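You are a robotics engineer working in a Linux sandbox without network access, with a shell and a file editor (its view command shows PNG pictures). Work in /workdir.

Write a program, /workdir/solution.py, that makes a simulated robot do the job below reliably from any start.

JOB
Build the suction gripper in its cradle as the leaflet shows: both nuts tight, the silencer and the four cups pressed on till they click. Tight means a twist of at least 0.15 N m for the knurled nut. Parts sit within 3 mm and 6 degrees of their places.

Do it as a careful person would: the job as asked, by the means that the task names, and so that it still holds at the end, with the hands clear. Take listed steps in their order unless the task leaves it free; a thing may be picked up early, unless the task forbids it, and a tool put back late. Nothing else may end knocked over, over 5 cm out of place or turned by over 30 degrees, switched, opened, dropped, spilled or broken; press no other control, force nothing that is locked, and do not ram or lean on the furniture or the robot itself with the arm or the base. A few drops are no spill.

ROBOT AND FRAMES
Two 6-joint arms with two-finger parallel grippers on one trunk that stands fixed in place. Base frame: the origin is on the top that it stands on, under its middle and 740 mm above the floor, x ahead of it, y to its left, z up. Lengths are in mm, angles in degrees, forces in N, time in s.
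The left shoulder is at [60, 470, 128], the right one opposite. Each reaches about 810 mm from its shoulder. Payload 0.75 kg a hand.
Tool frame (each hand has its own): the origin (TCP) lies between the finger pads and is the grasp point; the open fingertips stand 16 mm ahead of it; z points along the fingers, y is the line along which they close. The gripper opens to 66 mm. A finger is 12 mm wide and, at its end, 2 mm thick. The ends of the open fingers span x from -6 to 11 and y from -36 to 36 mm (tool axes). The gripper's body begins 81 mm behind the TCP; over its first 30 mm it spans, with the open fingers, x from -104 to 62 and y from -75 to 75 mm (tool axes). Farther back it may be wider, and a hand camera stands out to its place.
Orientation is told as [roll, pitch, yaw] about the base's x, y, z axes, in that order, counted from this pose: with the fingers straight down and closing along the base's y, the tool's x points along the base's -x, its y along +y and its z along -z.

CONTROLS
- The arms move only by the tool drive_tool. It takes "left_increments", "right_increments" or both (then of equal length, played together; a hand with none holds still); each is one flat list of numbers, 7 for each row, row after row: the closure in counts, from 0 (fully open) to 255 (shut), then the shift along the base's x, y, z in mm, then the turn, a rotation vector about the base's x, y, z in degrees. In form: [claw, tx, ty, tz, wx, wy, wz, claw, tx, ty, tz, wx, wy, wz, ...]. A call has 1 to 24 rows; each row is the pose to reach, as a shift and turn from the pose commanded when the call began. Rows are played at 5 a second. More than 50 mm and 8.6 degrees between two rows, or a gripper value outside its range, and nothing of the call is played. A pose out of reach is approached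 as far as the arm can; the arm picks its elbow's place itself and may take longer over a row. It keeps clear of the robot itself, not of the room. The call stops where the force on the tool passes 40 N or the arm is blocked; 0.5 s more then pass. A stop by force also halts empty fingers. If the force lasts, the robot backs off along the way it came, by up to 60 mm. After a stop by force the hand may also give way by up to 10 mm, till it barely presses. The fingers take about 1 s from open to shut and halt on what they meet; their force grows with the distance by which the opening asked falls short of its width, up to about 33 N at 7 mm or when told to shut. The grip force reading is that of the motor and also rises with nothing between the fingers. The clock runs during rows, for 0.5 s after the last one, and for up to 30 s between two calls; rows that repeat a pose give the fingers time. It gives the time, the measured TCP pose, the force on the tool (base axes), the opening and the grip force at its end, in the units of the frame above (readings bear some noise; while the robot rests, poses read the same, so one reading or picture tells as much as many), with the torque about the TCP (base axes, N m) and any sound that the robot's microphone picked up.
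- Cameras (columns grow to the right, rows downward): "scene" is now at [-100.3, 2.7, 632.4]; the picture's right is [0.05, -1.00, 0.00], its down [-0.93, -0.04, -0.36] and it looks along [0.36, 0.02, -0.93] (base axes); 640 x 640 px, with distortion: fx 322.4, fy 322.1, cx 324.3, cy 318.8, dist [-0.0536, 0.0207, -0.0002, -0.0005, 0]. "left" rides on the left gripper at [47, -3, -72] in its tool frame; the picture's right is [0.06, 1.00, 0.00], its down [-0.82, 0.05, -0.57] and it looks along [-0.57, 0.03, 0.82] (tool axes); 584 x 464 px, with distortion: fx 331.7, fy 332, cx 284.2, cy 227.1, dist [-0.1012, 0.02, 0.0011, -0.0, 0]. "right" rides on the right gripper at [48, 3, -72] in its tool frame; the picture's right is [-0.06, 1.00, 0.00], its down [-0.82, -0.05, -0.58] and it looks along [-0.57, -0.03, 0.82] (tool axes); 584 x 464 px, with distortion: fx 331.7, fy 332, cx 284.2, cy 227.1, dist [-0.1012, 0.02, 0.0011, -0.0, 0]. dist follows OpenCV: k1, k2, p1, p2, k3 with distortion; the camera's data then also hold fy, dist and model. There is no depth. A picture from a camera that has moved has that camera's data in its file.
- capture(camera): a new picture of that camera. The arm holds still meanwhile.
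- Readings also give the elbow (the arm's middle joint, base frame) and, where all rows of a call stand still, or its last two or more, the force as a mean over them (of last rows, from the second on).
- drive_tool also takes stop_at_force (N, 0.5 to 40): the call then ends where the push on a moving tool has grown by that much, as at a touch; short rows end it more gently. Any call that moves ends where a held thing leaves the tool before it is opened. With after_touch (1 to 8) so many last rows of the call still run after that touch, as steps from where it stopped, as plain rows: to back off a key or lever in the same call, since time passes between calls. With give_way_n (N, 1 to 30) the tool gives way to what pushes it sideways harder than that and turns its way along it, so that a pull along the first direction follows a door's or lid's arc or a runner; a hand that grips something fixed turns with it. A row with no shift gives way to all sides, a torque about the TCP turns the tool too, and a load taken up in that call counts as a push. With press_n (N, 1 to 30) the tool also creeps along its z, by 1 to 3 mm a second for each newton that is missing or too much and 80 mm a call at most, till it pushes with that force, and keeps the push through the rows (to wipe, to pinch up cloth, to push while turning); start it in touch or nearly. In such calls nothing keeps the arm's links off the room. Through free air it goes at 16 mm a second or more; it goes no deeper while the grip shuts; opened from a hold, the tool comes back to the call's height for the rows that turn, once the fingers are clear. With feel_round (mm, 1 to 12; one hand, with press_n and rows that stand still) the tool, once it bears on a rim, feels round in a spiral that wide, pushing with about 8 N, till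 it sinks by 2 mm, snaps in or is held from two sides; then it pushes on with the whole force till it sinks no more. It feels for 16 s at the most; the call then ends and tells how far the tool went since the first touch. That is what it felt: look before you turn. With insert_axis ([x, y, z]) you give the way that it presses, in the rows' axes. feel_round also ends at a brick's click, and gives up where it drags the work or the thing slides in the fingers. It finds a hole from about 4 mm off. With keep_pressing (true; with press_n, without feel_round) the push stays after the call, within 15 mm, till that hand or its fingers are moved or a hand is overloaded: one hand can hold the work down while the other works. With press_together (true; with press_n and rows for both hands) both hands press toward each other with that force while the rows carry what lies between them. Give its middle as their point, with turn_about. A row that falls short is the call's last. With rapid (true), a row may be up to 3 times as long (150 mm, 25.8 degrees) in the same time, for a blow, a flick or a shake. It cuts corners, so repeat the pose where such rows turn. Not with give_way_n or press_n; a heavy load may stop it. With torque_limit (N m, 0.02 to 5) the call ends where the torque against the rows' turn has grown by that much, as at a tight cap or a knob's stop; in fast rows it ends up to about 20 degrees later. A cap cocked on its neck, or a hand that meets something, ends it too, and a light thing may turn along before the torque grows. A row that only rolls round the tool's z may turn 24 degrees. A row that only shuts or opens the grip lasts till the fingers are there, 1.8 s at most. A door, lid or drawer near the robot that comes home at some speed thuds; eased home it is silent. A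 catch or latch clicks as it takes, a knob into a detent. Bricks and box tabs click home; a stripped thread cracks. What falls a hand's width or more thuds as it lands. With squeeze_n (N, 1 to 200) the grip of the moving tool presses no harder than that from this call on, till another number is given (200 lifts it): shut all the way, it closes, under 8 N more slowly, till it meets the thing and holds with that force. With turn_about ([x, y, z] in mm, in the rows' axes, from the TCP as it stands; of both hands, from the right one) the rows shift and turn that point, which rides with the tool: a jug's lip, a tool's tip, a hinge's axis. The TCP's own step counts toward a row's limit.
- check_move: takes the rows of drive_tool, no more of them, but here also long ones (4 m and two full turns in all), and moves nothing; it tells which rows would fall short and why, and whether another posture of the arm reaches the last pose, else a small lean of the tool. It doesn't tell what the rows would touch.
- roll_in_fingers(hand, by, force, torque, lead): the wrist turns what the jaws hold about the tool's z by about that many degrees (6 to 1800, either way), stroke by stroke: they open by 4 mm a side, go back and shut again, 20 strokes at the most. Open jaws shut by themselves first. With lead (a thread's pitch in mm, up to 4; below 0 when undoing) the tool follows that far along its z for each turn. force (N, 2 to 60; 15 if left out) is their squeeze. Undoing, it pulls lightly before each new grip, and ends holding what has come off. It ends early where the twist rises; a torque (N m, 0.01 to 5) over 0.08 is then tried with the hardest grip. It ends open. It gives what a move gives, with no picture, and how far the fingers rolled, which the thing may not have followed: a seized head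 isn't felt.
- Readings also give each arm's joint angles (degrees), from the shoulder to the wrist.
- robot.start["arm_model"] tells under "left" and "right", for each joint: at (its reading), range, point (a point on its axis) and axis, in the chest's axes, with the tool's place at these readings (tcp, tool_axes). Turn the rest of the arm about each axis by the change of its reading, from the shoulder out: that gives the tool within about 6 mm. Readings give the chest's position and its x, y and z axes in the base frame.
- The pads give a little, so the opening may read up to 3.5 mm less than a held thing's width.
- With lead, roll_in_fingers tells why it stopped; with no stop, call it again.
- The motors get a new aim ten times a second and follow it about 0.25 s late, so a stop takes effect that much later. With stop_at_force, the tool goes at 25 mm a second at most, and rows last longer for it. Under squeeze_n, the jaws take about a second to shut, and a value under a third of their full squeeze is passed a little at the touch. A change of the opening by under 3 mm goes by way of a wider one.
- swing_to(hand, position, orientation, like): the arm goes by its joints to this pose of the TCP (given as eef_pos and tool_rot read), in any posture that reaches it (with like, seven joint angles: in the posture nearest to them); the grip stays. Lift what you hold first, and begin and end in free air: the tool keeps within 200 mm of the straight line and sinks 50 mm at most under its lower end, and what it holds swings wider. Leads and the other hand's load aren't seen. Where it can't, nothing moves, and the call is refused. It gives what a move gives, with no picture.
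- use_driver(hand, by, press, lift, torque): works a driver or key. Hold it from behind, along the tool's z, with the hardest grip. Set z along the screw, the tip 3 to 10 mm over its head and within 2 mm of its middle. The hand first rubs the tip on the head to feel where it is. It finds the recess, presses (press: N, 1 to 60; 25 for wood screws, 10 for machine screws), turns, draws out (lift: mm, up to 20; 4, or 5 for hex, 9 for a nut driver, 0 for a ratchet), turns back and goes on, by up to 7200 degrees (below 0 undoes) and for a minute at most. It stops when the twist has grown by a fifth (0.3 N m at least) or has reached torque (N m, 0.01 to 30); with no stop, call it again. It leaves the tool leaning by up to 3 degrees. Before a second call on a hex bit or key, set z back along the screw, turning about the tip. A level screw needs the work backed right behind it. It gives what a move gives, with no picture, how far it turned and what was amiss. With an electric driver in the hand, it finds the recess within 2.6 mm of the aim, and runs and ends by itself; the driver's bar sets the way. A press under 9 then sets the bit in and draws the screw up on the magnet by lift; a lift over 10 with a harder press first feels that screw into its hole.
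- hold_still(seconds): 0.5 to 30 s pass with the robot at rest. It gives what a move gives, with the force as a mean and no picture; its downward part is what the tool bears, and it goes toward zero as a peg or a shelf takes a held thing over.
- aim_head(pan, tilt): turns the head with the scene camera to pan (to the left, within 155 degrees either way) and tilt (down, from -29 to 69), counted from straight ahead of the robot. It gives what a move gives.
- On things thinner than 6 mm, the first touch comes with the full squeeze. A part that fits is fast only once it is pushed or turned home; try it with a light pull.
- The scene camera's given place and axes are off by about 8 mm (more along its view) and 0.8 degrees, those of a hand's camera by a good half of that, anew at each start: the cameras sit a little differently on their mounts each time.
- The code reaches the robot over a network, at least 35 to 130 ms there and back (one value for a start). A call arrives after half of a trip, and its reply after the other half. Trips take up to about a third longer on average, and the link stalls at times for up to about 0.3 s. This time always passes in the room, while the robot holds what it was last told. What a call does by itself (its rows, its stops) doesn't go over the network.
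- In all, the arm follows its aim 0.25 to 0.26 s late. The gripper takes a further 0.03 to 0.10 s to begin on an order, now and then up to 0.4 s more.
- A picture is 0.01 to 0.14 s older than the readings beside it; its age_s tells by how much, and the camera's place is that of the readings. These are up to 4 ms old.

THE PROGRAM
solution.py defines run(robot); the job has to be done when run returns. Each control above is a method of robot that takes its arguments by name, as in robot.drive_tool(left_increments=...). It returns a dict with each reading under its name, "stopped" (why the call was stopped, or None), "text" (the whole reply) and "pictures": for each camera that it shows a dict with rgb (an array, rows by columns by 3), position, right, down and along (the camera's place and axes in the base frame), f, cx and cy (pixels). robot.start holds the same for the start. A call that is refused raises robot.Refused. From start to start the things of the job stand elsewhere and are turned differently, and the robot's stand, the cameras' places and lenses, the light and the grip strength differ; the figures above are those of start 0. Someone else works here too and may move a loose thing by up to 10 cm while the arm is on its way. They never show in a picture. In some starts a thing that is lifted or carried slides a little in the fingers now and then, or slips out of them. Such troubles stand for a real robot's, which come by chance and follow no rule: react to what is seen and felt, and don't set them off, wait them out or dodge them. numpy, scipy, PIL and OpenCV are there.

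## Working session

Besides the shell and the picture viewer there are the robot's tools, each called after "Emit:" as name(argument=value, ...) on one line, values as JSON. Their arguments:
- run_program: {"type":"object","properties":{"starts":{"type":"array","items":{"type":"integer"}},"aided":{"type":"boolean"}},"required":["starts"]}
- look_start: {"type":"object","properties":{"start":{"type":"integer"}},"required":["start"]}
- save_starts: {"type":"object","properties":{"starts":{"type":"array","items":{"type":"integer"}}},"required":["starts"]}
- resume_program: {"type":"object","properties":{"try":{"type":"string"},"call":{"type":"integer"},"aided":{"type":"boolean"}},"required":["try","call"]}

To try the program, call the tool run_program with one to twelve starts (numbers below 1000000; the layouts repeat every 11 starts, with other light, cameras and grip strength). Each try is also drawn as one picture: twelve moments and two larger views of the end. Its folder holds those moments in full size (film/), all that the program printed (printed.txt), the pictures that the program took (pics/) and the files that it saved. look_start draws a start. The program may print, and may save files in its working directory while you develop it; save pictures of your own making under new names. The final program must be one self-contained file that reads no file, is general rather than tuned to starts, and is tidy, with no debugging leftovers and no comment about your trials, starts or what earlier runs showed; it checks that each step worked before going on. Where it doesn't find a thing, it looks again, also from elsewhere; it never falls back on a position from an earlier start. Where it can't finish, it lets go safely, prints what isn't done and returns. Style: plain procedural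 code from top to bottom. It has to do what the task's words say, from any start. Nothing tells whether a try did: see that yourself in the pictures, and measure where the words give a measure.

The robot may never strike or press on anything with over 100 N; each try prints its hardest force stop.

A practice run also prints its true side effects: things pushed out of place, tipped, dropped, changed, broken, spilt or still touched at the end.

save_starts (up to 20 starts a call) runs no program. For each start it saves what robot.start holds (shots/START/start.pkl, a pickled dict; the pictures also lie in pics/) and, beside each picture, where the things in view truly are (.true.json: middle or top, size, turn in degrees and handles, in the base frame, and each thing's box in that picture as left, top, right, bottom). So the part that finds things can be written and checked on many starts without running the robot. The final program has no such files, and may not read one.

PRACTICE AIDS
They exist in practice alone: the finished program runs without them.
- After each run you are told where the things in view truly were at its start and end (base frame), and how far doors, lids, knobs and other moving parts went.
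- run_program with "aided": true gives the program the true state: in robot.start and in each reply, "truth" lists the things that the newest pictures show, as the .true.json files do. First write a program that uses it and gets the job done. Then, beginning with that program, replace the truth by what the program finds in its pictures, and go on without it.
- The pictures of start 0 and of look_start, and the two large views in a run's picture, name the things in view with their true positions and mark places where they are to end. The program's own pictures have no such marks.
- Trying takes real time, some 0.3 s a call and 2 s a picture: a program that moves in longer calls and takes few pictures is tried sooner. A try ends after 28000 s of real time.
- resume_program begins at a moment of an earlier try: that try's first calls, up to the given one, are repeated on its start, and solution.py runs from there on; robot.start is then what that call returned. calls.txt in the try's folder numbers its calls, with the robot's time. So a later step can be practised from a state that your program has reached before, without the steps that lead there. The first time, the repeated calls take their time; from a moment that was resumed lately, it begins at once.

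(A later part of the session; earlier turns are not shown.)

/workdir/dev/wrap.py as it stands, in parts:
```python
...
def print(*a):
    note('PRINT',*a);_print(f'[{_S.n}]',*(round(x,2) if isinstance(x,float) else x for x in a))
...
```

Emit:
run_program(starts=[2,3,4,8,12,16], aided=true)

```text
start 2: the program ran to its end; ended at 1027 s after 442 calls; force stops 0; side effects: none; picture: runs/028_start2/film.png
truly, at the start (base frame, mm): gripper body middle [235.0, -185.0, 27.0], turned 74.0 degrees; retaining plate middle [-1.0, -172.0, 19.0], turned 73.0 degrees; cup stem middle [207.0, 196.0, 30.0], turned 82.0 degrees; cup stem middle [214.0, 241.0, 30.0], turned 82.0 degrees; cup stem middle [220.0, 285.0, 30.0], turned 82.0 degrees; cup stem middle [226.0, 330.0, 30.0], turned 82.0 degrees; suction cup middle [110.0, 205.0, 20.0], turned 85.0 degrees; suction cup middle [114.0, 252.0, 20.0], turned 85.0 degrees; suction cup middle [118.0, 300.0, 20.0], turned 85.0 degrees; suction cup middle [123.0, 348.0, 20.0], turned 85.0 degrees; knurled nut middle [28.0, 131.0, 10.0], turned 102.0 degrees; knurled nut middle [-67.0, 175.0, 10.0], turned 52.0 degrees; exhaust silencer middle [8.0, 240.0, 15.0], turned 77.0 degrees; stem holder middle [217.0, 263.0, 8.0], turned 82.0 degrees; cup holder middle [116.0, 276.0, 7.0], turned 85.0 degrees
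truly, at the end (base frame, mm): gripper body middle [235.0, -185.0, 27.0], turned 74.0 degrees; retaining plate middle [-1.0, -172.0, 19.0], turned 73.0 degrees; cup stem middle [271.0, 120.0, 24.0], turned 110.0 degrees; cup stem middle [213.0, 242.0, 30.0], turned 81.0 degrees; cup stem middle [219.0, 286.0, 30.0], turned 81.0 degrees; cup stem middle [226.0, 331.0, 30.0], turned 81.0 degrees; suction cup middle [39.0, 270.0, 10.0], turned 12.0 degrees; suction cup middle [114.0, 253.0, 20.0], turned 85.0 degrees; suction cup middle [118.0, 301.0, 20.0], turned 85.0 degrees; suction cup middle [123.0, 349.0, 20.0], turned 85.0 degrees; knurled nut middle [28.0, 131.0, 10.0], turned 102.0 degrees; knurled nut middle [-117.0, 255.0, 10.0], turned -75.0 degrees; exhaust silencer middle [275.0, 18.0, 15.0], turned -126.0 degrees; stem holder middle [216.0, 264.0, 8.0], turned 81.0 degrees; cup holder middle [116.0, 277.0, 7.0], turned 85.0 degrees; plate rest middle [-1.0, -172.0, 8.0], turned 163.0 degrees
[120] stands stem
[285] TROUBLE the cup does not stay upright
[322] stands nut
[442] stands silencer
calls 442 robot s 1021.1 real s 1213

start 3: the program ran to its end; ended at 795 s after 332 calls; force stops 0; side effects: sg silencer on the floor; picture: runs/028_start3/film.png
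truly, at the start (base frame, mm): gripper body middle [71.0, 280.0, 27.0], turned -85.0 degrees; retaining plate middle [152.0, 256.0, 19.0], turned -96.0 degrees; cup stem middle [41.0, -160.0, 30.0], turned -117.0 degrees; cup stem middle [20.0, -200.0, 30.0], turned -117.0 degrees; cup stem middle [0.0, -240.0, 30.0], turned -117.0 degrees; cup stem middle [-21.0, -280.0, 30.0], turned -117.0 degrees; suction cup middle [119.0, -150.0, 20.0], turned -90.0 degrees; suction cup middle [119.0, -198.0, 20.0], turned -90.0 degrees; suction cup middle [120.0, -246.0, 20.0], turned -90.0 degrees; suction cup middle [120.0, -294.0, 20.0], turned -90.0 degrees; knurled nut middle [184.0, -126.0, 10.0], turned -94.0 degrees; knurled nut middle [101.0, -98.0, 10.0], turned -82.0 degrees; exhaust silencer middle [231.0, -284.0, 15.0], turned -113.0 degrees; black antistatic tote middle [500.0, 480.0, 28.0], turned -92.0 degrees; price list book middle [500.0, -370.0, 8.0], turned -96.0 degrees; black antistatic tote middle [500.0, -740.0, 28.0], turned -86.0 degrees
truly, at the end (base frame, mm): gripper body middle [71.0, 280.0, 27.0], turned -85.0 degrees; retaining plate middle [152.0, 256.0, 19.0], turned -96.0 degrees; cup stem middle [41.0, -160.0, 30.0], turned -117.0 degrees; cup stem middle [20.0, -200.0, 30.0], turned -117.0 degrees; cup stem middle [0.0, -240.0, 30.0], turned -117.0 degrees; cup stem middle [370.0, -514.0, 6.0], turned 34.0 degrees; suction cup middle [258.0, -214.0, 12.0], turned -62.0 degrees; suction cup middle [119.0, -199.0, 20.0], turned -90.0 degrees; suction cup middle [120.0, -247.0, 20.0], turned -90.0 degrees; suction cup middle [120.0, -295.0, 20.0], turned -90.0 degrees; knurled nut middle [184.0, -126.0, 10.0], turned -94.0 degrees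; knurled nut middle [343.0, -402.0, 10.0], turned 44.0 degrees; exhaust silencer middle [88.0, -476.0, -732.0], turned -172.0 degrees; black antistatic tote middle [500.0, 480.0, 28.0], turned -92.0 degrees; price list book middle [500.0, -370.0, 8.0], turned -96.0 degrees; black antistatic tote middle [505.0, -744.0, 28.0], turned -86.0 degrees
[98] TROUBLE the fingers missed the stem
[140] TROUBLE the cup is not where it was seen
[238] stands nut
[328] TROUBLE the silencer is not where it was seen
calls 332 robot s 794.6 real s 967

start 4: the program ran to its end; ended at 1070 s after 477 calls; force stops 0; side effects: none; picture: runs/028_start4/film.png
truly, at the start (base frame, mm): gripper body middle [12.0, 159.0, 27.0], turned -64.0 degrees; retaining plate middle [189.0, 214.0, 19.0], turned -94.0 degrees; cup stem middle [31.0, -178.0, 30.0], turned -84.0 degrees; cup stem middle [36.0, -222.0, 30.0], turned -84.0 degrees; cup stem middle [41.0, -267.0, 30.0], turned -84.0 degrees; cup stem middle [45.0, -312.0, 30.0], turned -84.0 degrees; suction cup middle [127.0, -219.0, 20.0], turned -91.0 degrees; suction cup middle [127.0, -267.0, 20.0], turned -91.0 degrees; suction cup middle [126.0, -315.0, 20.0], turned -91.0 degrees; suction cup middle [125.0, -363.0, 20.0], turned -91.0 degrees; knurled nut middle [207.0, -212.0, 10.0], turned -88.0 degrees; knurled nut middle [310.0, -284.0, 10.0], turned -61.0 degrees; exhaust silencer middle [240.0, -340.0, 15.0], turned -63.0 degrees; price list book middle [500.0, -470.0, 8.0], turned -96.0 degrees; black antistatic tote middle [500.0, 380.0, 28.0], turned -92.0 degrees; cup holder middle [126.0, -291.0, 7.0], turned -91.0 degrees
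truly, at the end (base frame, mm): gripper body middle [12.0, 159.0, 27.0], turned -64.0 degrees; retaining plate middle [189.0, 214.0, 19.0], turned -94.0 degrees; cup stem middle [342.0, -356.0, 6.0], turned -4.0 degrees; cup stem middle [36.0, -223.0, 30.0], turned -84.0 degrees; cup stem middle [41.0, -268.0, 30.0], turned -84.0 degrees; cup stem middle [46.0, -313.0, 30.0], turned -84.0 degrees; suction cup middle [147.0, -224.0, 14.0], turned -90.0 degrees; suction cup middle [322.0, -525.0, 12.0], turned 149.0 degrees; suction cup middle [152.0, -316.0, 14.0], turned -86.0 degrees; suction cup middle [152.0, -367.0, 14.0], turned -92.0 degrees; knurled nut middle [325.0, -480.0, 10.0], turned 147.0 degrees; knurled nut middle [310.0, -284.0, 10.0], turned -61.0 degrees; exhaust silencer middle [303.0, -441.0, 15.0], turned 75.0 degrees; cup holder middle [121.0, -292.0, 7.0], turned -88.0 degrees; price list book middle [500.0, -470.0, 8.0], turned -96.0 degrees; black antistatic tote middle [500.0, 380.0, 28.0], turned -92.0 degrees
[199] TROUBLE the stem does not stay upright
[294] stands cup
[383] stands nut
[477] stands silencer
calls 477 robot s 1064.4 real s 1302

start 8: the program ran to its end; ended at 893 s after 388 calls; force stops 0; side effects: none; picture: runs/028_start8/film.png
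truly, at the start (base frame, mm): gripper body middle [45.0, 241.0, 27.0], turned -93.0 degrees; retaining plate middle [188.0, 322.0, 19.0], turned -95.0 degrees; cup stem middle [43.0, -165.0, 30.0], turned -110.0 degrees; cup stem middle [27.0, -208.0, 30.0], turned -110.0 degrees; cup stem middle [12.0, -250.0, 30.0], turned -110.0 degrees; cup stem middle [-3.0, -292.0, 30.0], turned -110.0 degrees; suction cup middle [108.0, -134.0, 20.0], turned -85.0 degrees; suction cup middle [112.0, -182.0, 20.0], turned -85.0 degrees; suction cup middle [116.0, -230.0, 20.0], turned -85.0 degrees; suction cup middle [120.0, -278.0, 20.0], turned -85.0 degrees; knurled nut middle [230.0, -53.0, 10.0], turned -115.0 degrees; knurled nut middle [176.0, -191.0, 10.0], turned -99.0 degrees; exhaust silencer middle [293.0, -175.0, 15.0], turned -126.0 degrees; leaflet middle [451.0, 93.0, 133.0], turned -105.0 degrees; cup holder middle [114.0, -206.0, 7.0], turned -85.0 degrees; stem holder middle [20.0, -229.0, 8.0], turned -110.0 degrees
truly, at the end (base frame, mm): gripper body middle [45.0, 241.0, 27.0], turned -93.0 degrees; retaining plate middle [188.0, 322.0, 19.0], turned -95.0 degrees; cup stem middle [43.0, -165.0, 30.0], turned -110.0 degrees; cup stem middle [28.0, -208.0, 30.0], turned -110.0 degrees; cup stem middle [12.0, -250.0, 30.0], turned -110.0 degrees; cup stem middle [360.0, -263.0, 24.0], turned -23.0 degrees; suction cup middle [289.0, -244.0, 10.0], turned 96.0 degrees; suction cup middle [112.0, -182.0, 20.0], turned -85.0 degrees; suction cup middle [116.0, -230.0, 20.0], turned -85.0 degrees; suction cup middle [120.0, -278.0, 20.0], turned -85.0 degrees; knurled nut middle [230.0, -53.0, 10.0], turned -115.0 degrees; knurled nut middle [336.0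, -299.0, 10.0], turned 96.0 degrees; exhaust silencer middle [165.0, -277.0, 8.0], turned -24.0 degrees; black antistatic tote middle [500.0, 480.0, 28.0], turned -92.0 degrees; price list book middle [500.0, -370.0, 8.0], turned -96.0 degrees; black antistatic tote middle [500.0, -740.0, 28.0], turned -86.0 degrees
[127] stands stem
[291] TROUBLE the cup does not stay upright
[351] stands nut
[384] TROUBLE the silencer is not where it was seen
calls 388 robot s 893.2 real s 1082

start 12: the program ran to its end; ended at 861 s after 368 calls; force stops 0; side effects: none; picture: runs/028_start12/film.png
truly, at the start (base frame, mm): gripper body middle [56.0, 191.0, 27.0], turned -111.0 degrees; retaining plate middle [201.0, 228.0, 19.0], turned -82.0 degrees; cup stem middle [-17.0, -136.0, 30.0], turned -73.0 degrees; cup stem middle [-4.0, -179.0, 30.0], turned -73.0 degrees; cup stem middle [9.0, -222.0, 30.0], turned -73.0 degrees; cup stem middle [23.0, -265.0, 30.0], turned -73.0 degrees; suction cup middle [141.0, -156.0, 20.0], turned -94.0 degrees; suction cup middle [137.0, -204.0, 20.0], turned -94.0 degrees; suction cup middle [134.0, -252.0, 20.0], turned -94.0 degrees; suction cup middle [131.0, -300.0, 20.0], turned -94.0 degrees; knurled nut middle [170.0, -96.0, 10.0], turned -93.0 degrees; knurled nut middle [236.0, -92.0, 10.0], turned -75.0 degrees; exhaust silencer middle [74.0, -205.0, 15.0], turned -87.0 degrees; black antistatic tote middle [500.0, 480.0, 28.0], turned -92.0 degrees; plate rest middle [201.0, 228.0, 8.0], turned 8.0 degrees; price list book middle [500.0, -370.0, 8.0], turned -96.0 degrees
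truly, at the end (base frame, mm): gripper body middle [56.0, 191.0, 27.0], turned -111.0 degrees; retaining plate middle [201.0, 228.0, 19.0], turned -82.0 degrees; cup stem middle [384.0, -498.0, 24.0], turned 28.0 degrees; cup stem middle [-4.0, -179.0, 30.0], turned -73.0 degrees; cup stem middle [9.0, -222.0, 30.0], turned -73.0 degrees; cup stem middle [23.0, -265.0, 30.0], turned -73.0 degrees; suction cup middle [140.0, -157.0, 20.0], turned -94.0 degrees; suction cup middle [137.0, -205.0, 20.0], turned -94.0 degrees; suction cup middle [134.0, -253.0, 20.0], turned -94.0 degrees; suction cup middle [366.0, -440.0, 12.0], turned 122.0 degrees; knurled nut middle [348.0, -400.0, 10.0], turned 76.0 degrees; knurled nut middle [236.0, -92.0, 10.0], turned -75.0 degrees; exhaust silencer middle [228.0, -318.0, 8.0], turned 20.0 degrees; black antistatic tote middle [500.0, 480.0, 28.0], turned -92.0 degrees; price list book middle [500.0, -370.0, 8.0], turned -96.0 degrees; plate rest middle [201.0, 228.0, 8.0], turned 8.0 degrees
[121] stands stem
[242] stands cup
[334] stands nut
[362] TROUBLE a pose is out of the arm's reach
calls 368 robot s 861.2 real s 1036

start 16: the program ran to its end; ended at 934 s after 388 calls; force stops 0; side effects: none; picture: runs/028_start16/film.png
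truly, at the start (base frame, mm): gripper body middle [203.0, -218.0, 27.0], turned 86.0 degrees; retaining plate middle [28.0, -165.0, 19.0], turned 94.0 degrees; cup stem middle [245.0, 33.0, 30.0], turned 96.0 degrees; cup stem middle [240.0, 77.0, 30.0], turned 96.0 degrees; cup stem middle [236.0, 122.0, 30.0], turned 96.0 degrees; cup stem middle [231.0, 167.0, 30.0], turned 96.0 degrees; suction cup middle [110.0, 100.0, 20.0], turned 89.0 degrees; suction cup middle [111.0, 148.0, 20.0], turned 89.0 degrees; suction cup middle [112.0, 196.0, 20.0], turned 89.0 degrees; suction cup middle [113.0, 244.0, 20.0], turned 89.0 degrees; knurled nut middle [-41.0, 130.0, 10.0], turned 119.0 degrees; knurled nut middle [11.0, 219.0, 10.0], turned 120.0 degrees; exhaust silencer middle [171.0, 127.0, 15.0], turned 122.0 degrees; stem holder middle [238.0, 100.0, 8.0], turned 96.0 degrees; cup holder middle [112.0, 172.0, 7.0], turned 89.0 degrees; plate rest middle [28.0, -165.0, 8.0], turned -176.0 degrees
truly, at the end (base frame, mm): gripper body middle [203.0, -218.0, 27.0], turned 86.0 degrees; retaining plate middle [28.0, -165.0, 19.0], turned 94.0 degrees; cup stem middle [245.0, 34.0, 30.0], turned 96.0 degrees; cup stem middle [240.0, 79.0, 30.0], turned 96.0 degrees; cup stem middle [236.0, 123.0, 30.0], turned 96.0 degrees; cup stem middle [-161.0, 203.0, 24.0], turned -152.0 degrees; suction cup middle [282.0, 278.0, 12.0], turned 87.0 degrees; suction cup middle [111.0, 148.0, 20.0], turned 89.0 degrees; suction cup middle [112.0, 196.0, 20.0], turned 89.0 degrees; suction cup middle [113.0, 244.0, 20.0], turned 89.0 degrees; knurled nut middle [-41.0, 130.0, 10.0], turned 119.0 degrees; knurled nut middle [-103.0, 221.0, 10.0], turned 170.0 degrees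; exhaust silencer middle [-41.0, 201.0, 15.0], turned 91.0 degrees; cup holder middle [111.0, 172.0, 7.0], turned 89.0 degrees; price list book middle [-250.0, 370.0, 8.0], turned 84.0 degrees; stem holder middle [238.0, 101.0, 8.0], turned 96.0 degrees
[121] stands stem
[214] stands cup
[303] stands nut
[388] stands silencer
calls 388 robot s 927.3 real s 1132
```

```bash
cd /workdir && cp dev/final_v2.py solution.py && cat dev/n.sh && cat dev/wrap.py | head -70; dev/n.sh 028_start4 200 240 170 | head -70
```

```text
#!/bin/bash
# n.sh run from to [width]
awk -F'[][]' -v a=$2 -v b=$3 '$2>=a && $2<=b' /workdir/runs/$1/notes.txt | grep -v -e 'every row' -e 'SEE arm ok' | sed -e 's/  */ /g' -e 's/, /,/g' -e "s/stopped in row/row/; s/; the commanded.*//; s/ moved \[[^]]*\]//; s/'//g" | cut -c1-${4:-190}


# ======== development wrapper
import pickle as _pk, time as _tm, os as _os, sys as _sys, traceback as _tb
np.set_printoptions(precision=2, suppress=True, linewidth=190)
_N={'gripper body':'body','retaining plate':'plate','cup stem':'stem','suction cup':'cup','knurled nut':'nut','exhaust silencer':'silencer'}
_S=SimpleNamespace(n=0,log=[],truth=None,job=None,out='.',f=None,draw=True,t=0)
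_print=print
def note(*a):
    _S.f.write(f'[{_S.n}] '+' '.join(str(round(x,2)) if isinstance(x,float) else str(x) for x in a)+'\n');_S.f.flush()
def print(*a):
    note('PRINT',*a);_print(f'[{_S.n}]',*(round(x,2) if isinstance(x,float) else x for x in a))
def _stack():
    f=_sys._getframe(2);o=[]
    while f and f.f_code.co_name!='run':
        if not f.f_code.co_name.startswith(('_','<')): o+=[f.f_code.co_name]*(f.f_code.co_name not in('persist','do_step','build','fit_part','play','follow',*o))
        f=f.f_back
    return '/'.join(o[::-1])
class _Proxy:
    def __init__(s,r): s._r=r;s.start=r.start;s.Refused=r.Refused
    def __getattr__(s,name):
        def _call(**k):
            try: o=getattr(s._r,name)(**k)
            except s.Refused as e:
                _S.log.append((name,k,str(e)));_S.n+=1;note('REFUSED',name,e);raise
            _S.n+=1
            c=dict(o);c['pictures']={n:{**p,'rgb':cv2.imencode('.png',p['rgb'])[1]} for n,p in o.get('pictures',{}).items()}
            _S.log.append((name,k,c));_S.t=o.get('time_s',_S.t)
            if name=='capture': _S.truth=o.get('truth')
            elif name=='check_move': note('   ',_stack(),o['text'][:150])
            else:
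                h=k.get('hand') or ('left' if 'left_increments' in k else 'right')
                extra={a:b for a,b in o.items() if not a.startswith(('left','right','chest','head')) and a not in('text','pictures','truth','time_s','stops so far') and b is not None}
                if h+'_eef_pos' in o: note('   ',_stack(),h[0],o[h+'_eef_pos'],o[h+'_tool_rot'],'F',o[h+'_wrist_force'],'T',o[h+'_ft_torque'][2],'w',o[h+'_width'],o[h+'_grasp_force'],{a:b for a,b in k.items() if 'incr' not in a} or '',extra or '')
            return o
        return _call
def _overlay(job,view,thing,txt,W=300):
    e=visible_edges(job,view,thing,job.mean)
    rgb=(255*(view.picture['rgb'][:,:,::-1]/255.)**.7).astype(np.uint8)
    P=e.pixels;c=(P.min(0)+P.max(0))/2 if len(P) else np.array([292,232])
    need=np.ptp(P,axis=0).max()+50 if len(P) else 584
    z=W/max(need,110);o=c-W/z/2
    im=cv2.warpAffine(rgb,np.array([[z,0,-o[0]*z],[0,z,-o[1]*z]]),(W,W),flags=cv2.INTER_CUBIC)
    if len(P):
        off,cl=nearest_edges(view,e,2.)
        for p,a,b in zip((P-o)*z,off,cl): cv2.circle(im,tuple(np.rint(p*8).astype(int).tolist()),7,(0,255,0) if abs(a)<.9 and b>.2 else (255,0,255),-1,cv2.LINE_AA,3)
    cv2.putText(im,txt,(3,14),0,.5,(0,255,255),1);return im
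_recognise=recognise
def recognise(job,view,thing,*a,**k):
    _S.job=job;before=where(job,thing);t0=_tm.process_time()
    ok=_recognise(job,view,thing,*a,**k);dt=_tm.process_time()-t0
    share=fit_edges(job,view,thing,job.mean,2).share;at=where(job,thing);txt=''
    if thing.kind=='arm': txt=f'{job.mean[thing.slot]} {job.mean[thing.mount_slot]}'
    else:
        txt=f'at {at[:3,3]} yaw {yaw_of(at):.1f} tilt {tilt_of(at):.1f} moved {difference(at,before)} slot {job.mean[thing.slot]}'
        T=[t for t in _S.truth or [] if _N.get(t['name'])==thing.kind]
        if T:
            c=apply(at,(0,0,PARTS[thing.kind].height/2));t=min(T,key=lambda t:norm(t['centre']-c));txt+=f" ERR {c-t['centre']} t{t['tilt']} y{t['yaw']:.0f}"
    note('SEE',thing.kind,'ok' if ok else 'MISS',f'{share:.2f}',txt,f'{dt:.1f}s')
    if _S.draw and (thing.kind!='arm' or not ok):
        cv2.imwrite(f'{_S.out}/ov/{_S.n:04d}_{thing.kind}.jpg',_overlay(job,view,thing,f"{_S.n} {thing.kind} {share:.2f}{'' if ok else ' MISS'}"))
    return ok
_settle=settle
def settle(job,arm,target,tolerance,point=(0,0,FINGERTIP)):
    n=_S.n;r=_settle(job,arm,target,tolerance,point);note('SETTLE',_S.n-n,jacobian(arm,arm.joints,point)@(target-arm.joints));return r
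_fit_part=fit_part
def fit_part(job,place,*a):
    kind=place[0].kind
    r=job.robot;job.robot=None;_pk.dump(job,open(f'{_S.out}/ck_{_S.n:04d}_{kind}.pkl','wb'));job.robot=r
    note('STEP',kind);return _fit_part(job,place,*a)
[200] fix/clear_hands/relax/drive r [341.2,-356.3,64.7] [0.7,-0.5,66.1] F [2.4,1.0,-0.4] T -0.01 w 19.6 0.0 
[201] fix/clear_hands/set_fingers/drive r [341.5,-356.2,64.7] [0.6,-0.5,66.1] F [2.3,0.2,0.6] T 0.02 w 31.6 0.1 {squeeze_n: 200} 
[202] fix/clear_hands/back_off/glide/drive r [342.6,-355.6,109.3] [0.6,-0.5,66.1] F [0.4,0.6,0.3] T 0.04 w 31.6 0.0 
[203] fix/clear_hands/park/travel/glide/drive r [330.8,-467.0,219.1] [0.5,0.5,0.5] F [-1.7,0.2,-1.5] T 0.03 w 31.6 0.0 
[206] drop/fetch/travel/glide/drive r [126.8,-273.9,125.2] [-1.5,0.7,-3.3] F [-0.3,1.8,-2.0] T -0.09 w 65.7 0.0 
[207] SEE cup ok 0.96 at [ 125.99 -265.78 8.01] yaw 0.0 tilt 0.5 slot [21.99 10.22 0.01 0.04 -0.49 0. ] ERR [-1.11 1.22 0.01] t0 y-91 0.1s
[210] drop/fetch/glide/drive r [128.9,-265.5,59.4] [0.0,0.4,-3.1] F [1.3,2.7,-0.4] T -0.01 w 37.6 0.1 
[211] SEE cup ok 0.94 at [ 125.77 -266.55 8.03] yaw 0.0 tilt 0.6 slot [21.77 9.45 0.03 0.18 -0.63 0. ] ERR [-1.36 0.41 0.03] t0 y-91 0.1s
[212] drop/fetch/grasp/glide/drive r [129.8,-267.1,33.6] [0.2,0.0,-3.0] F [-0.8,-1.1,-1.6] T -0.03 w 37.6 0.1 
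[213] drop/fetch/grasp/settle/drive r [129.0,-266.7,32.9] [0.2,0.0,-3.4] F [0.7,1.6,-0.4] T -0.03 w 37.6 0.1 
[213] SETTLE 1 [-0.45 0.3 0.05 -0.15 0.22 0.13]
[214] SEE cup ok 0.90 at [ 125.69 -267.15 8.07] yaw 0.0 tilt 0.7 slot [21.69 8.85 0.07 0.21 -0.71 0. ] ERR [-1.45 -0.19 0.07] t0 y-91 0.1s
[215] drop/fetch/grasp/set_fingers/drive r [129.2,-266.5,32.8] [0.3,-0.1,-3.5] F [2.3,4.1,0.0] T -0.04 w 21.6 32.8 
[216] drop/fetch/grasp/glide/drive r [128.3,-267.8,46.4] [0.5,-0.1,-3.6] F [-2.6,-5.6,-0.8] T 0.02 w 21.6 32.8 
[217] drop/fetch/grasp/glide/drive r [128.4,-266.1,82.7] [0.4,0.2,-3.1] F [-0.5,1.7,-0.8] T 0.0 w 21.6 32.4 
[218] SEE cup ok 0.89 at [ 125.26 -266.47 57.68] yaw -2.9 tilt 1.0 slot [-0.04 0.05 0.11 0.42 -0. 0. ] ERR [-0.87 -0.64 -0.33] t1 y-91 0.1s
[220] drop/travel/glide/drive r [128.4,-266.0,100.1] [0.5,0.1,-3.2] F [-1.8,-4.0,-2.4] T 0.0 w 21.6 32.8 
[221] drop/travel/glide/drive r [216.0,-302.6,100.9] [2.0,-34.6,56.6] F [3.5,4.1,1.6] T 0.09 w 21.6 33.4 
[222] drop/travel/glide/drive r [216.0,-302.6,100.8] [2.0,-34.6,56.6] F [3.5,3.1,1.9] T 0.11 w 21.6 33.1 
[223] drop/travel/glide/drive r [218.6,-303.2,93.0] [0.6,-35.3,57.4] F [0.7,2.3,2.4] T 0.11 w 21.6 33.5 
[224] drop/set_fingers/drive r [219.0,-303.3,92.9] [0.6,-35.5,57.0] F [-1.0,-0.9,2.4] T 0.11 w 66.0 0.0 
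[225] fix/search/park/travel/glide/drive r [332.8,-465.9,219.3] [0.7,0.4,0.3] F [-1.7,0.3,-2.7] T 0.02 w 66.0 0.1 
[226] fix/search/survey r [332.8,-466.0,219.4] [0.7,0.4,0.3] F [-2.4,-0.4,-3.3] T 0.03 w 66.0 0.1 {pan: 0,tilt: 68} 
[228] fix/stand_up/examine/hover/travel/glide/drive r [228.0,-307.5,102.5] [1.4,-0.7,83.1] F [-0.1,1.6,-2.3] T 0.03 w 66.0 0.1 
[230] fix/stand_up/examine/hover/travel/glide/drive r [201.9,-282.5,100.0] [-0.6,0.9,13.1] F [-0.3,-2.8,-1.5] T -0.01 w 66.0 0.1 
[232] SEE cup ok 0.95 at [ 263.27 -272.36 23.88] yaw 0.0 tilt 179.1 slot [31.45 3.78 -0.01 0.53 -0.68 -0. ] ERR [-0.59 -0.25 -0.11] t180 y-59 0.1s
[234] fix/stand_up/turn_over/travel/glide/drive r [259.3,-272.0,90.8] [-1.9,-47.9,-15.0] F [-0.3,7.6,-2.0] T -0.26 w 33.0 0.1 
[235] fix/stand_up/turn_over/travel/glide/drive r [258.6,-273.7,53.9] [-1.0,-48.1,-16.1] F [-0.2,1.7,-1.3] T -0.18 w 33.0 0.0 
[236] SEE cup ok 0.80 at [ 262.85 -273.41 23.84] yaw -0.6 tilt 178.9 slot [31.15 2.66 -0.06 0.24 -1.06 -0.64] ERR [-0.92 -1.36 -0.16] t180 y-59 0.3s
[237] fix/stand_up/turn_over/grasp/glide/drive r [257.0,-274.9,17.1] [-1.2,-47.7,-15.7] F [-0.7,2.4,-4.3] T -0.06 w 33.0 0.0 
[238] fix/stand_up/turn_over/grasp/settle/drive r [257.0,-274.8,17.1] [-1.1,-47.7,-15.7] F [-0.3,1.9,-4.6] T -0.03 w 33.0 0.0 
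[239] fix/stand_up/turn_over/grasp/settle/drive r [258.4,-272.8,17.0] [-0.3,-47.7,-15.8] F [0.4,4.4,-4.0] T -0.09 w 33.0 0.1 
[240] fix/stand_up/turn_over/grasp/settle/drive r [258.3,-274.4,17.4] [-0.5,-47.7,-16.1] F [2.5,2.0,-3.5] T 0.23 w 33.0 0.1 
[240] SETTLE 3 [-0.44 -0.03 -0.12 -0.28 0.24 -0.39]
```

View /workdir/runs/028_start4/film.png

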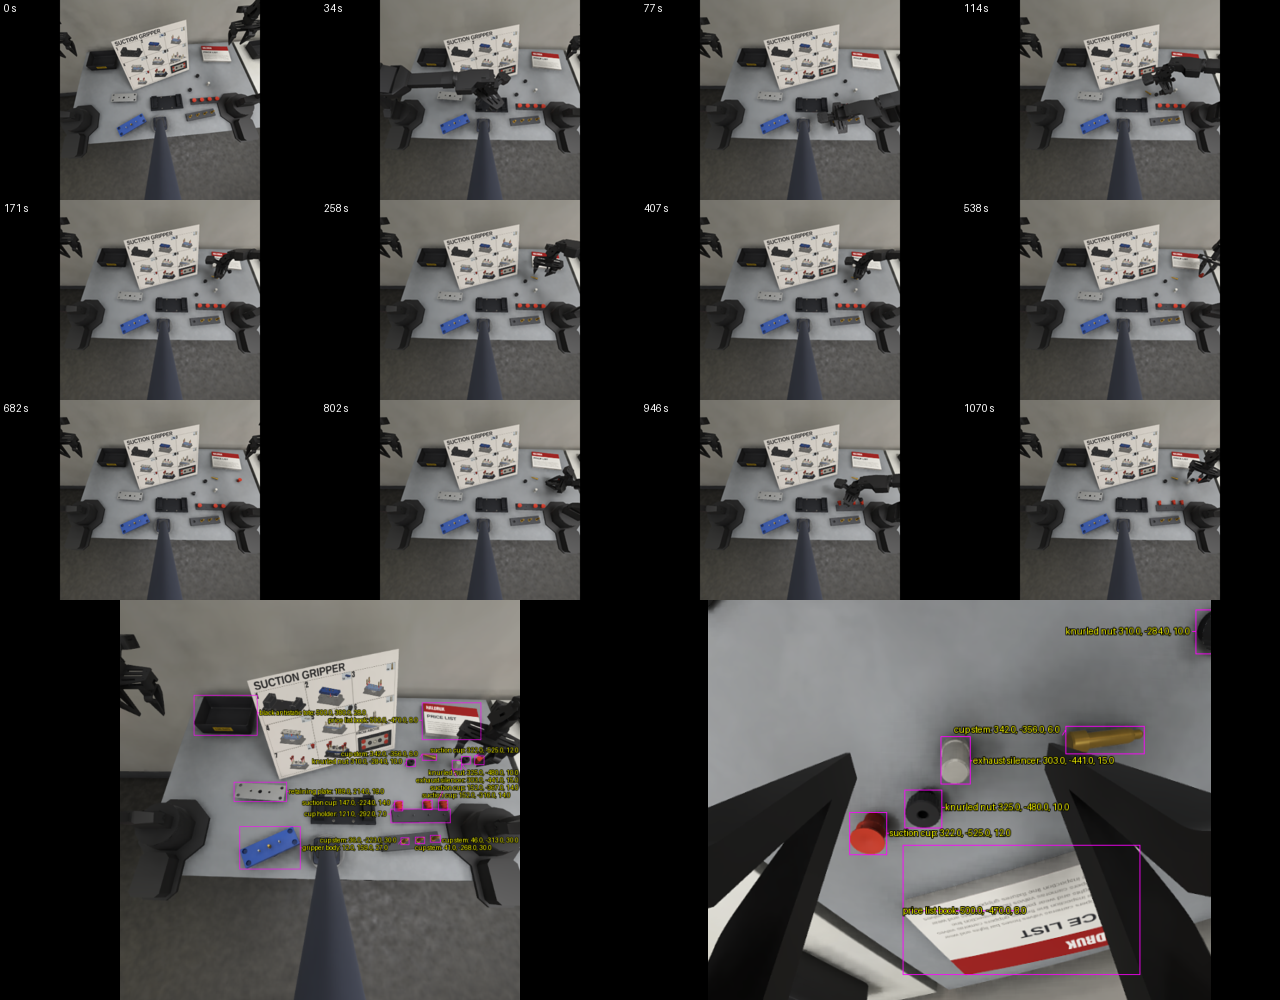

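```bash
cd /workdir && ls runs/028_start4 | head -20; python3 - <<'E'
import pickle,glob
f=[x for x in glob.glob('runs/028_start4/*.pkl') if 'ck_' not in x][0]
L=pickle.load(open(f,'rb'))
if isinstance(L,dict): print(L.keys())
if isinstance(L,tuple): L=L[-1]
last=None
for i,e in enumerate(L):
    try: n,k,c=e
    except: continue
    if isinstance(c,dict) and c.get('truth') and i>290:
        cups=[(tuple(round(v) for v in t['centre']),t['tilt']) for t in c['truth'] if t['name'] in('suction cup','cup holder') and t['centre'][0]<200]
        if cups and cups!=last and len(cups)>1: print(i+1,n,c.get('time_s'),cups); last=cups
        if any(t>30 for _,t in cups): break
E
grep -E "SEE stem" runs/028_start4/notes.txt | sed -e 's/moved.*ERR/ERR/; s/  */ /g' | cut -c1-120 | sed -n 5,22p
```

```text
calls.txt
ck_0054_stem.pkl
ck_0227_cup.pkl
ck_0318_nut.pkl
ck_0405_silencer.pkl
film
film.png
log.pkl
notes.txt
ov
pics
printed.txt
solution.py
292 drive_tool 640.5 [((128, -218, 20), 0), ((126, -314, 20), 0), ((125, -362, 20), 0), ((127, -290, 7), 0)]
416 drive_tool 936.3 [((132, -218, 23), 12), ((131, -314, 23), 12), ((130, -362, 23), 12), ((129, -290, 11), 12)]
417 drive_tool 937.7 [((147, -224, 14), 99), ((152, -315, 14), 100), ((152, -367, 14), 100), ((121, -292, 7), 0)]
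[60] SEE stem ok 0.90 at [ 206.04 -180.67 7.89] yaw 52.7 tilt 94.7 ERR [-3.77 -3.04 -0.05] t94 y-9 0.2s
[64] SEE stem ok 0.83 at [ 206.91 -180.21 7.96] yaw 53.0 tilt 94.9 ERR [-3. -2.51 -0.05] t94 y-9 0.1s
[73] SEE stem ok 0.80 at [ 206.73 -180.31 8.05] yaw 53.0 tilt 95.1 ERR [-3.2 -2.61 -0.04] t94 y-9 0.1s
[77] SEE stem ok 0.80 at [ 206.54 -180.51 58.6 ] yaw 52.8 tilt 95.8 ERR [-3.33 -2.88 0.22] t94 y-12 0.5s
[82] SEE stem ok 0.80 at [ 334.49 -376.2 67.98] yaw 66.4 tilt 95.8 ERR [-3.16 -0.77 -0.4 ] t94 y2 0.2s
[94] SEE stem ok 0.73 at [ 333.61 -374.76 7.57] yaw 66.4 tilt 94.0 ERR [-3.99 -0.29 -0.08] t94 y-4 0.4s
[98] SEE stem ok 0.83 at [ 335.45 -374.56 7.55] yaw 66.4 tilt 94.0 ERR [-2.16 -0.08 -0.11] t94 y-4 0.1s
[100] SEE stem ok 0.80 at [ 335.72 -374.44 7.55] yaw 66.4 tilt 94.0 ERR [-1.89 0.03 -0.1 ] t94 y-4 0.2s
[104] SEE stem ok 0.78 at [ 335.66 -374.3 58.49] yaw 66.1 tilt 95.2 ERR [-1.85 0.09 0.35] t94 y-4 0.7s
[109] SEE stem ok 0.80 at [ 332.5 -376.13 66.51] yaw 66.2 tilt 95.6 ERR [-2.07 0.27 0.22] t95 y-4 0.2s
[121] SEE stem ok 0.71 at [ 333.01 -376.34 7.58] yaw 65.9 tilt 94.0 ERR [-1.44 0.06 -0.06] t94 y-4 0.4s
[125] SEE stem ok 0.83 at [ 334.15 -376.2 7.57] yaw 66.0 tilt 94.0 ERR [-0.3 0.2 -0.09] t94 y-4 0.1s
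[129] SEE stem ok 0.79 at [ 334.09 -375.92 7.6 ] yaw 65.9 tilt 94.0 ERR [-0.35 0.49 -0.06] t94 y-4 0.2s
[133] SEE stem ok 0.78 at [ 332.98 -376.17 57.59] yaw 65.6 tilt 95.0 ERR [-1.34 0.14 0.54] t94 y-4 0.7s
[138] SEE stem ok 0.79 at [ 334.24 -375.88 67.97] yaw 66.5 tilt 95.3 ERR [-1.41 -0.43 0.78] t94 y-3 0.5s
[150] SEE stem ok 0.71 at [ 333.68 -376.05 7.58] yaw 66.3 tilt 94.0 ERR [ 0.12 0.41 -0.06] t94 y-4 0.4s
[154] SEE stem ok 0.82 at [ 334.2 -375.85 7.59] yaw 66.4 tilt 94.0 ERR [ 0.58 0.63 -0.06] t94 y-4 0.1s
[157] SEE stem ok 0.78 at [ 334.08 -375.68 7.62] yaw 66.4 tilt 94.0 ERR [ 0.47 0.8 -0.04] t94 y-4 0.1s
```

```bash
cd /workdir && dev/n.sh 028_start4 405 419 150; echo; dev/n.sh 028_start4 94 100 150; grep -E "SEE cup" runs/028_start2/notes.txt runs/028_start8/notes.txt | sed -e 's/moved.*ERR/ERR/; s/  */ /g; s/runs.028_//; s/.notes.txt//' | cut -c1-100 | awk 'NR%4==1'
```

```text
[406] fix/stand_up/examine/hover/travel/glide/drive r [143.8,-299.3,101.3] [1.5,-0.8,103.3] F [0.7,1.5,3.7] T 0.03 w 66.0 0.1 
[407] fix/stand_up/examine/hover/travel/glide/drive r [142.0,-298.0,100.9] [1.5,-1.0,104.0] F [1.3,3.5,0.2] T -0.01 w 66.0 0.0 
[409] fix/stand_up/examine/hover/travel/glide/drive r [110.2,-284.1,99.6] [-0.3,0.4,34.0] F [0.3,2.7,-1.4] T -0.05 w 66.0 0.0 
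[411] SEE silencer ok 0.59 at [ 168.98 -252.13 9.09] yaw -123.2 tilt 91.0 slot [24.78 3.32 -0.02 -0.01 0. -3.17] ERR [-1.22 -0.68 -0.17] t92 y147 0.3s
[413] fix/stand_up/turn_over/travel/glide/drive r [158.5,-262.7,91.8] [1.6,0.6,56.2] F [0.1,1.2,0.1] T 0.02 w 25.2 0.1 
[414] fix/stand_up/turn_over/travel/glide/drive r [161.2,-263.4,54.2] [0.8,-0.2,56.1] F [1.7,5.2,0.5] T 0.02 w 25.2 0.0 
[415] SEE silencer ok 0.68 at [ 168.63 -252.72 9.1 ] yaw -122.7 tilt 91.0 slot [24.53 2.66 -0. 0.01 -0. -2.67] ERR [-1.47 -1.34 -0.16] t92 y147 0.2s
[416] fix/stand_up/turn_over/grasp/glide/drive r [161.9,-263.2,24.3] [0.8,-0.9,57.1] F [0.9,-5.3,22.2] T 0.06 w 24.8 0.0 
[417] fix/stand_up/turn_over/grasp/settle/drive r [163.4,-263.0,16.6] [0.4,-0.2,56.1] F [1.1,-3.9,13.3] T 0.04 w 24.7 0.1 
[418] fix/stand_up/turn_over/grasp/settle/drive r [159.6,-261.9,16.7] [0.9,0.1,56.5] F [-0.2,-1.2,0.3] T 0.0 w 25.2 0.2 
[419] fix/stand_up/turn_over/grasp/settle/drive r [158.6,-263.8,16.9] [0.8,0.7,56.7] F [2.1,2.7,0.8] T -0.07 w 25.2 0.0 

[94] SEE stem ok 0.73 at [ 333.61 -374.76 7.57] yaw 66.4 tilt 94.0 slot [ 0.52 0.45 -0.05 -0.01 0.01 6.37] ERR [-3.99 -0.29 -0.08] t94 y-4 0.4s
[96] fix/stand_up/turn_over/travel/glide/drive r [344.6,-352.6,92.2] [2.3,-0.7,66.2] F [-3.3,-1.7,-1.9] T 0.01 w 18.5 0.0 
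[97] fix/stand_up/turn_over/travel/glide/drive r [345.7,-354.0,53.9] [0.4,-0.8,66.1] F [3.0,1.8,-1.1] T 0.02 w 18.5 0.2 
[98] SEE stem ok 0.83 at [ 335.45 -374.56 7.55] yaw 66.4 tilt 94.0 slot [ 2.35 0.65 -0.08 -0.03 0.02 6.36] ERR [-2.16 -0.08 -0.11] t94 y-4 0.1s
[99] fix/stand_up/turn_over/grasp/glide/drive r [345.7,-354.3,18.0] [0.5,-0.5,66.0] F [2.9,1.5,-2.3] T 0.08 w 18.5 0.0 
[99] SETTLE 0 [-0.14 0.24 -0.27 0.02 0.17 -0.01]
[100] SEE stem ok 0.80 at [ 335.72 -374.44 7.55] yaw 66.4 tilt 94.0 slot [ 2.62 0.76 -0.08 -0.04 0.02 6.38] ERR [-1.89 0.03 -0.1 ] t94 y-4 0.2s
start2:[124] SEE cup ok 0.96 at [120.07 203.97 8.02] yaw -0.0 tilt 0.5 ERR [10.03 -0.94 0.01] t0 y85
start2:[149] SEE cup ok 0.66 at [189.05 129.65 7.76] yaw -113.0 tilt 77.0 ERR [9.48 0.89 0.47] t77 y
start2:[164] SEE cup ok 0.76 at [ 28.15 253.87 64.62] yaw -49.9 tilt 80.4 ERR [ 8.75 -0.19 0.63] t77
start2:[187] SEE cup ok 0.79 at [ 28.4 255.86 57.35] yaw -51.4 tilt 81.2 ERR [ 8.8 -0.41 0.18] t80 y
start2:[211] SEE cup ok 0.77 at [ 26.57 251.89 7.76] yaw -54.4 tilt 77.0 ERR [ 8.38 -0.61 0.46] t75 
start2:[237] SEE cup ok 0.81 at [227.94 -4.81 7.77] yaw -119.5 tilt 77.0 ERR [10.18 0.01 0.48] t76 y
start2:[263] SEE cup ok 0.76 at [ 28.04 251.15 7.78] yaw -50.5 tilt 77.0 ERR [ 9.48 -1.88 0.48] t77 
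start2:[279] SEE cup ok 0.79 at [ 29.28 251.89 67.52] yaw -49.5 tilt 80.5 ERR [ 8.96 -0.11 0.5 ] t78
start8:[142] SEE cup ok 0.90 at [ 112.58 -132.46 57.6 ] yaw 81.2 tilt 1.1 ERR [3.42 1.38 0.6 ] t1 y-
start8:[168] SEE cup ok 0.73 at [ 202.36 -144.25 57.72] yaw 76.4 tilt 77.8 ERR [4.11 3.15 0.26] t75 
start8:[193] SEE cup ok 0.69 at [ 282.85 -239.36 7.74] yaw -0.9 tilt 77.0 ERR [4.54 3.45 0.45] t75 y
start8:[218] SEE cup ok 0.74 at [ 282.68 -239.53 7.8 ] yaw -1.9 tilt 77.0 ERR [3.36 3.08 0.5 ] t75 y
start8:[242] SEE cup ok 0.80 at [ 283.81 -239.8 7.77] yaw -3.0 tilt 77.0 ERR [5.48 3.58 0.47] t77 y9
start8:[258] SEE cup ok 0.77 at [ 282.68 -239.88 66.88] yaw -0.7 tilt 81.1 ERR [ 4.54 2.97 -0.28] t7
start8:[280] SEE cup ok 0.80 at [ 282.32 -239.42 58.59] yaw -0.6 tilt 80.8 ERR [4.16 3.44 0.51] t78 
```

```bash
cd /workdir && dev/n.sh 028_start12 357 362 170; echo; dev/n.sh 028_start3 93 98 170 | tail -5; echo;  dev/n.sh 028_start3 139 140 200; python3 - <<'E'
import pickle
L=pickle.load(open('runs/028_start12/log.pkl','rb'))
if isinstance(L,tuple): L=L[-1]
print(L[361][0], L[361][2]['text'][:300])
E
```

```text
[357] fix/search/park/travel/glide/drive r [332.9,-461.1,221.0] [1.9,-0.8,-0.4] F [-1.9,0.1,-3.1] T 0.0 w 65.9 0.1 
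[358] fix/search/survey r [333.0,-461.1,221.2] [1.9,-0.9,-0.4] F [-3.4,0.6,-3.3] T 0.02 w 65.9 0.1 {pan: 0,tilt: 68} 
[360] fix/stand_up/examine/hover/travel/glide/drive l [147.0,244.4,102.2] [0.9,1.3,-111.7] F [-1.4,5.4,-1.1] T 0.01 w 65.9 0.1 
[361] fix/stand_up/examine/hover/travel/glide/drive l [134.7,225.0,92.8] [0.9,1.2,-120.5] F [0.4,-1.0,-1.7] T -0.02 w 65.9 0.1 
[362] fix/stand_up/examine/hover/travel/glide/drive l [15.1,128.7,94.3] [1.5,1.7,-120.7] F [1.4,7.2,-1.7] T -0.01 w 65.9 0.0 
[362] PRINT TROUBLE a pose is out of the arms reach

[96] fix/stand_up/turn_over/grasp/glide/drive r [371.9,-518.5,18.8] [1.9,-48.1,-58.0] F [0.2,-0.3,0.8] T 0.04 w 19.2 0.1 
[96] SETTLE 0 [ 0.19 -0.12 0.05 -0.09 -0.06 0.14]
[97] SEE stem ok 0.68 at [ 388.96 -535.6 7.63] yaw -234.3 tilt 94.1 slot [-0.44 -0.05 -0. -0.06 -0.04 5.72] ERR [ 5.27 -2.57 -0.03] t94 y34 0.2s
[98] fix/stand_up/turn_over/grasp/set_fingers/drive r [371.9,-518.5,18.9] [1.9,-48.1,-58.0] F [0.9,-0.6,0.3] T 0.02 w 12.5 27.9 
[98] PRINT TROUBLE the fingers missed the stem

[139] fix/stand_up/turn_over/travel/glide/drive r [192.0,-229.1,53.2] [0.3,0.9,58.5] F [-0.4,-0.6,-0.8] T -0.05 w 32.5 0.1 
[140] SEE cup MISS 0.00 at [ 192.62 -229.41 23.89] yaw 0.0 tilt 179.4 slot [ 16.79 -25.44 -0.01 -0.08 -0.6 0. ] ERR [-65.25 -15.43 -0.11] t180 y-62 0.3s
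[140] PRINT TROUBLE the cup is not where it was seen
drive_tool time_s: 845.2
left_eef_pos: [15.1, 128.7, 94.3]
left_tool_rot: [1.5, 1.7, -120.7]
left_wrist_force: [1.4, 7.2, -1.7]
left_ft_torque: [-0.23, 0.13, -0.01]
left_width: 65.9
left_grasp_force: 0.0
left_joint angles: [98.7, 3.4, 0.0, 112.3, -2.2, 65.4, -21.1]
left_elbow: [48.0, 394.0, 424.0]
left hand ou
```

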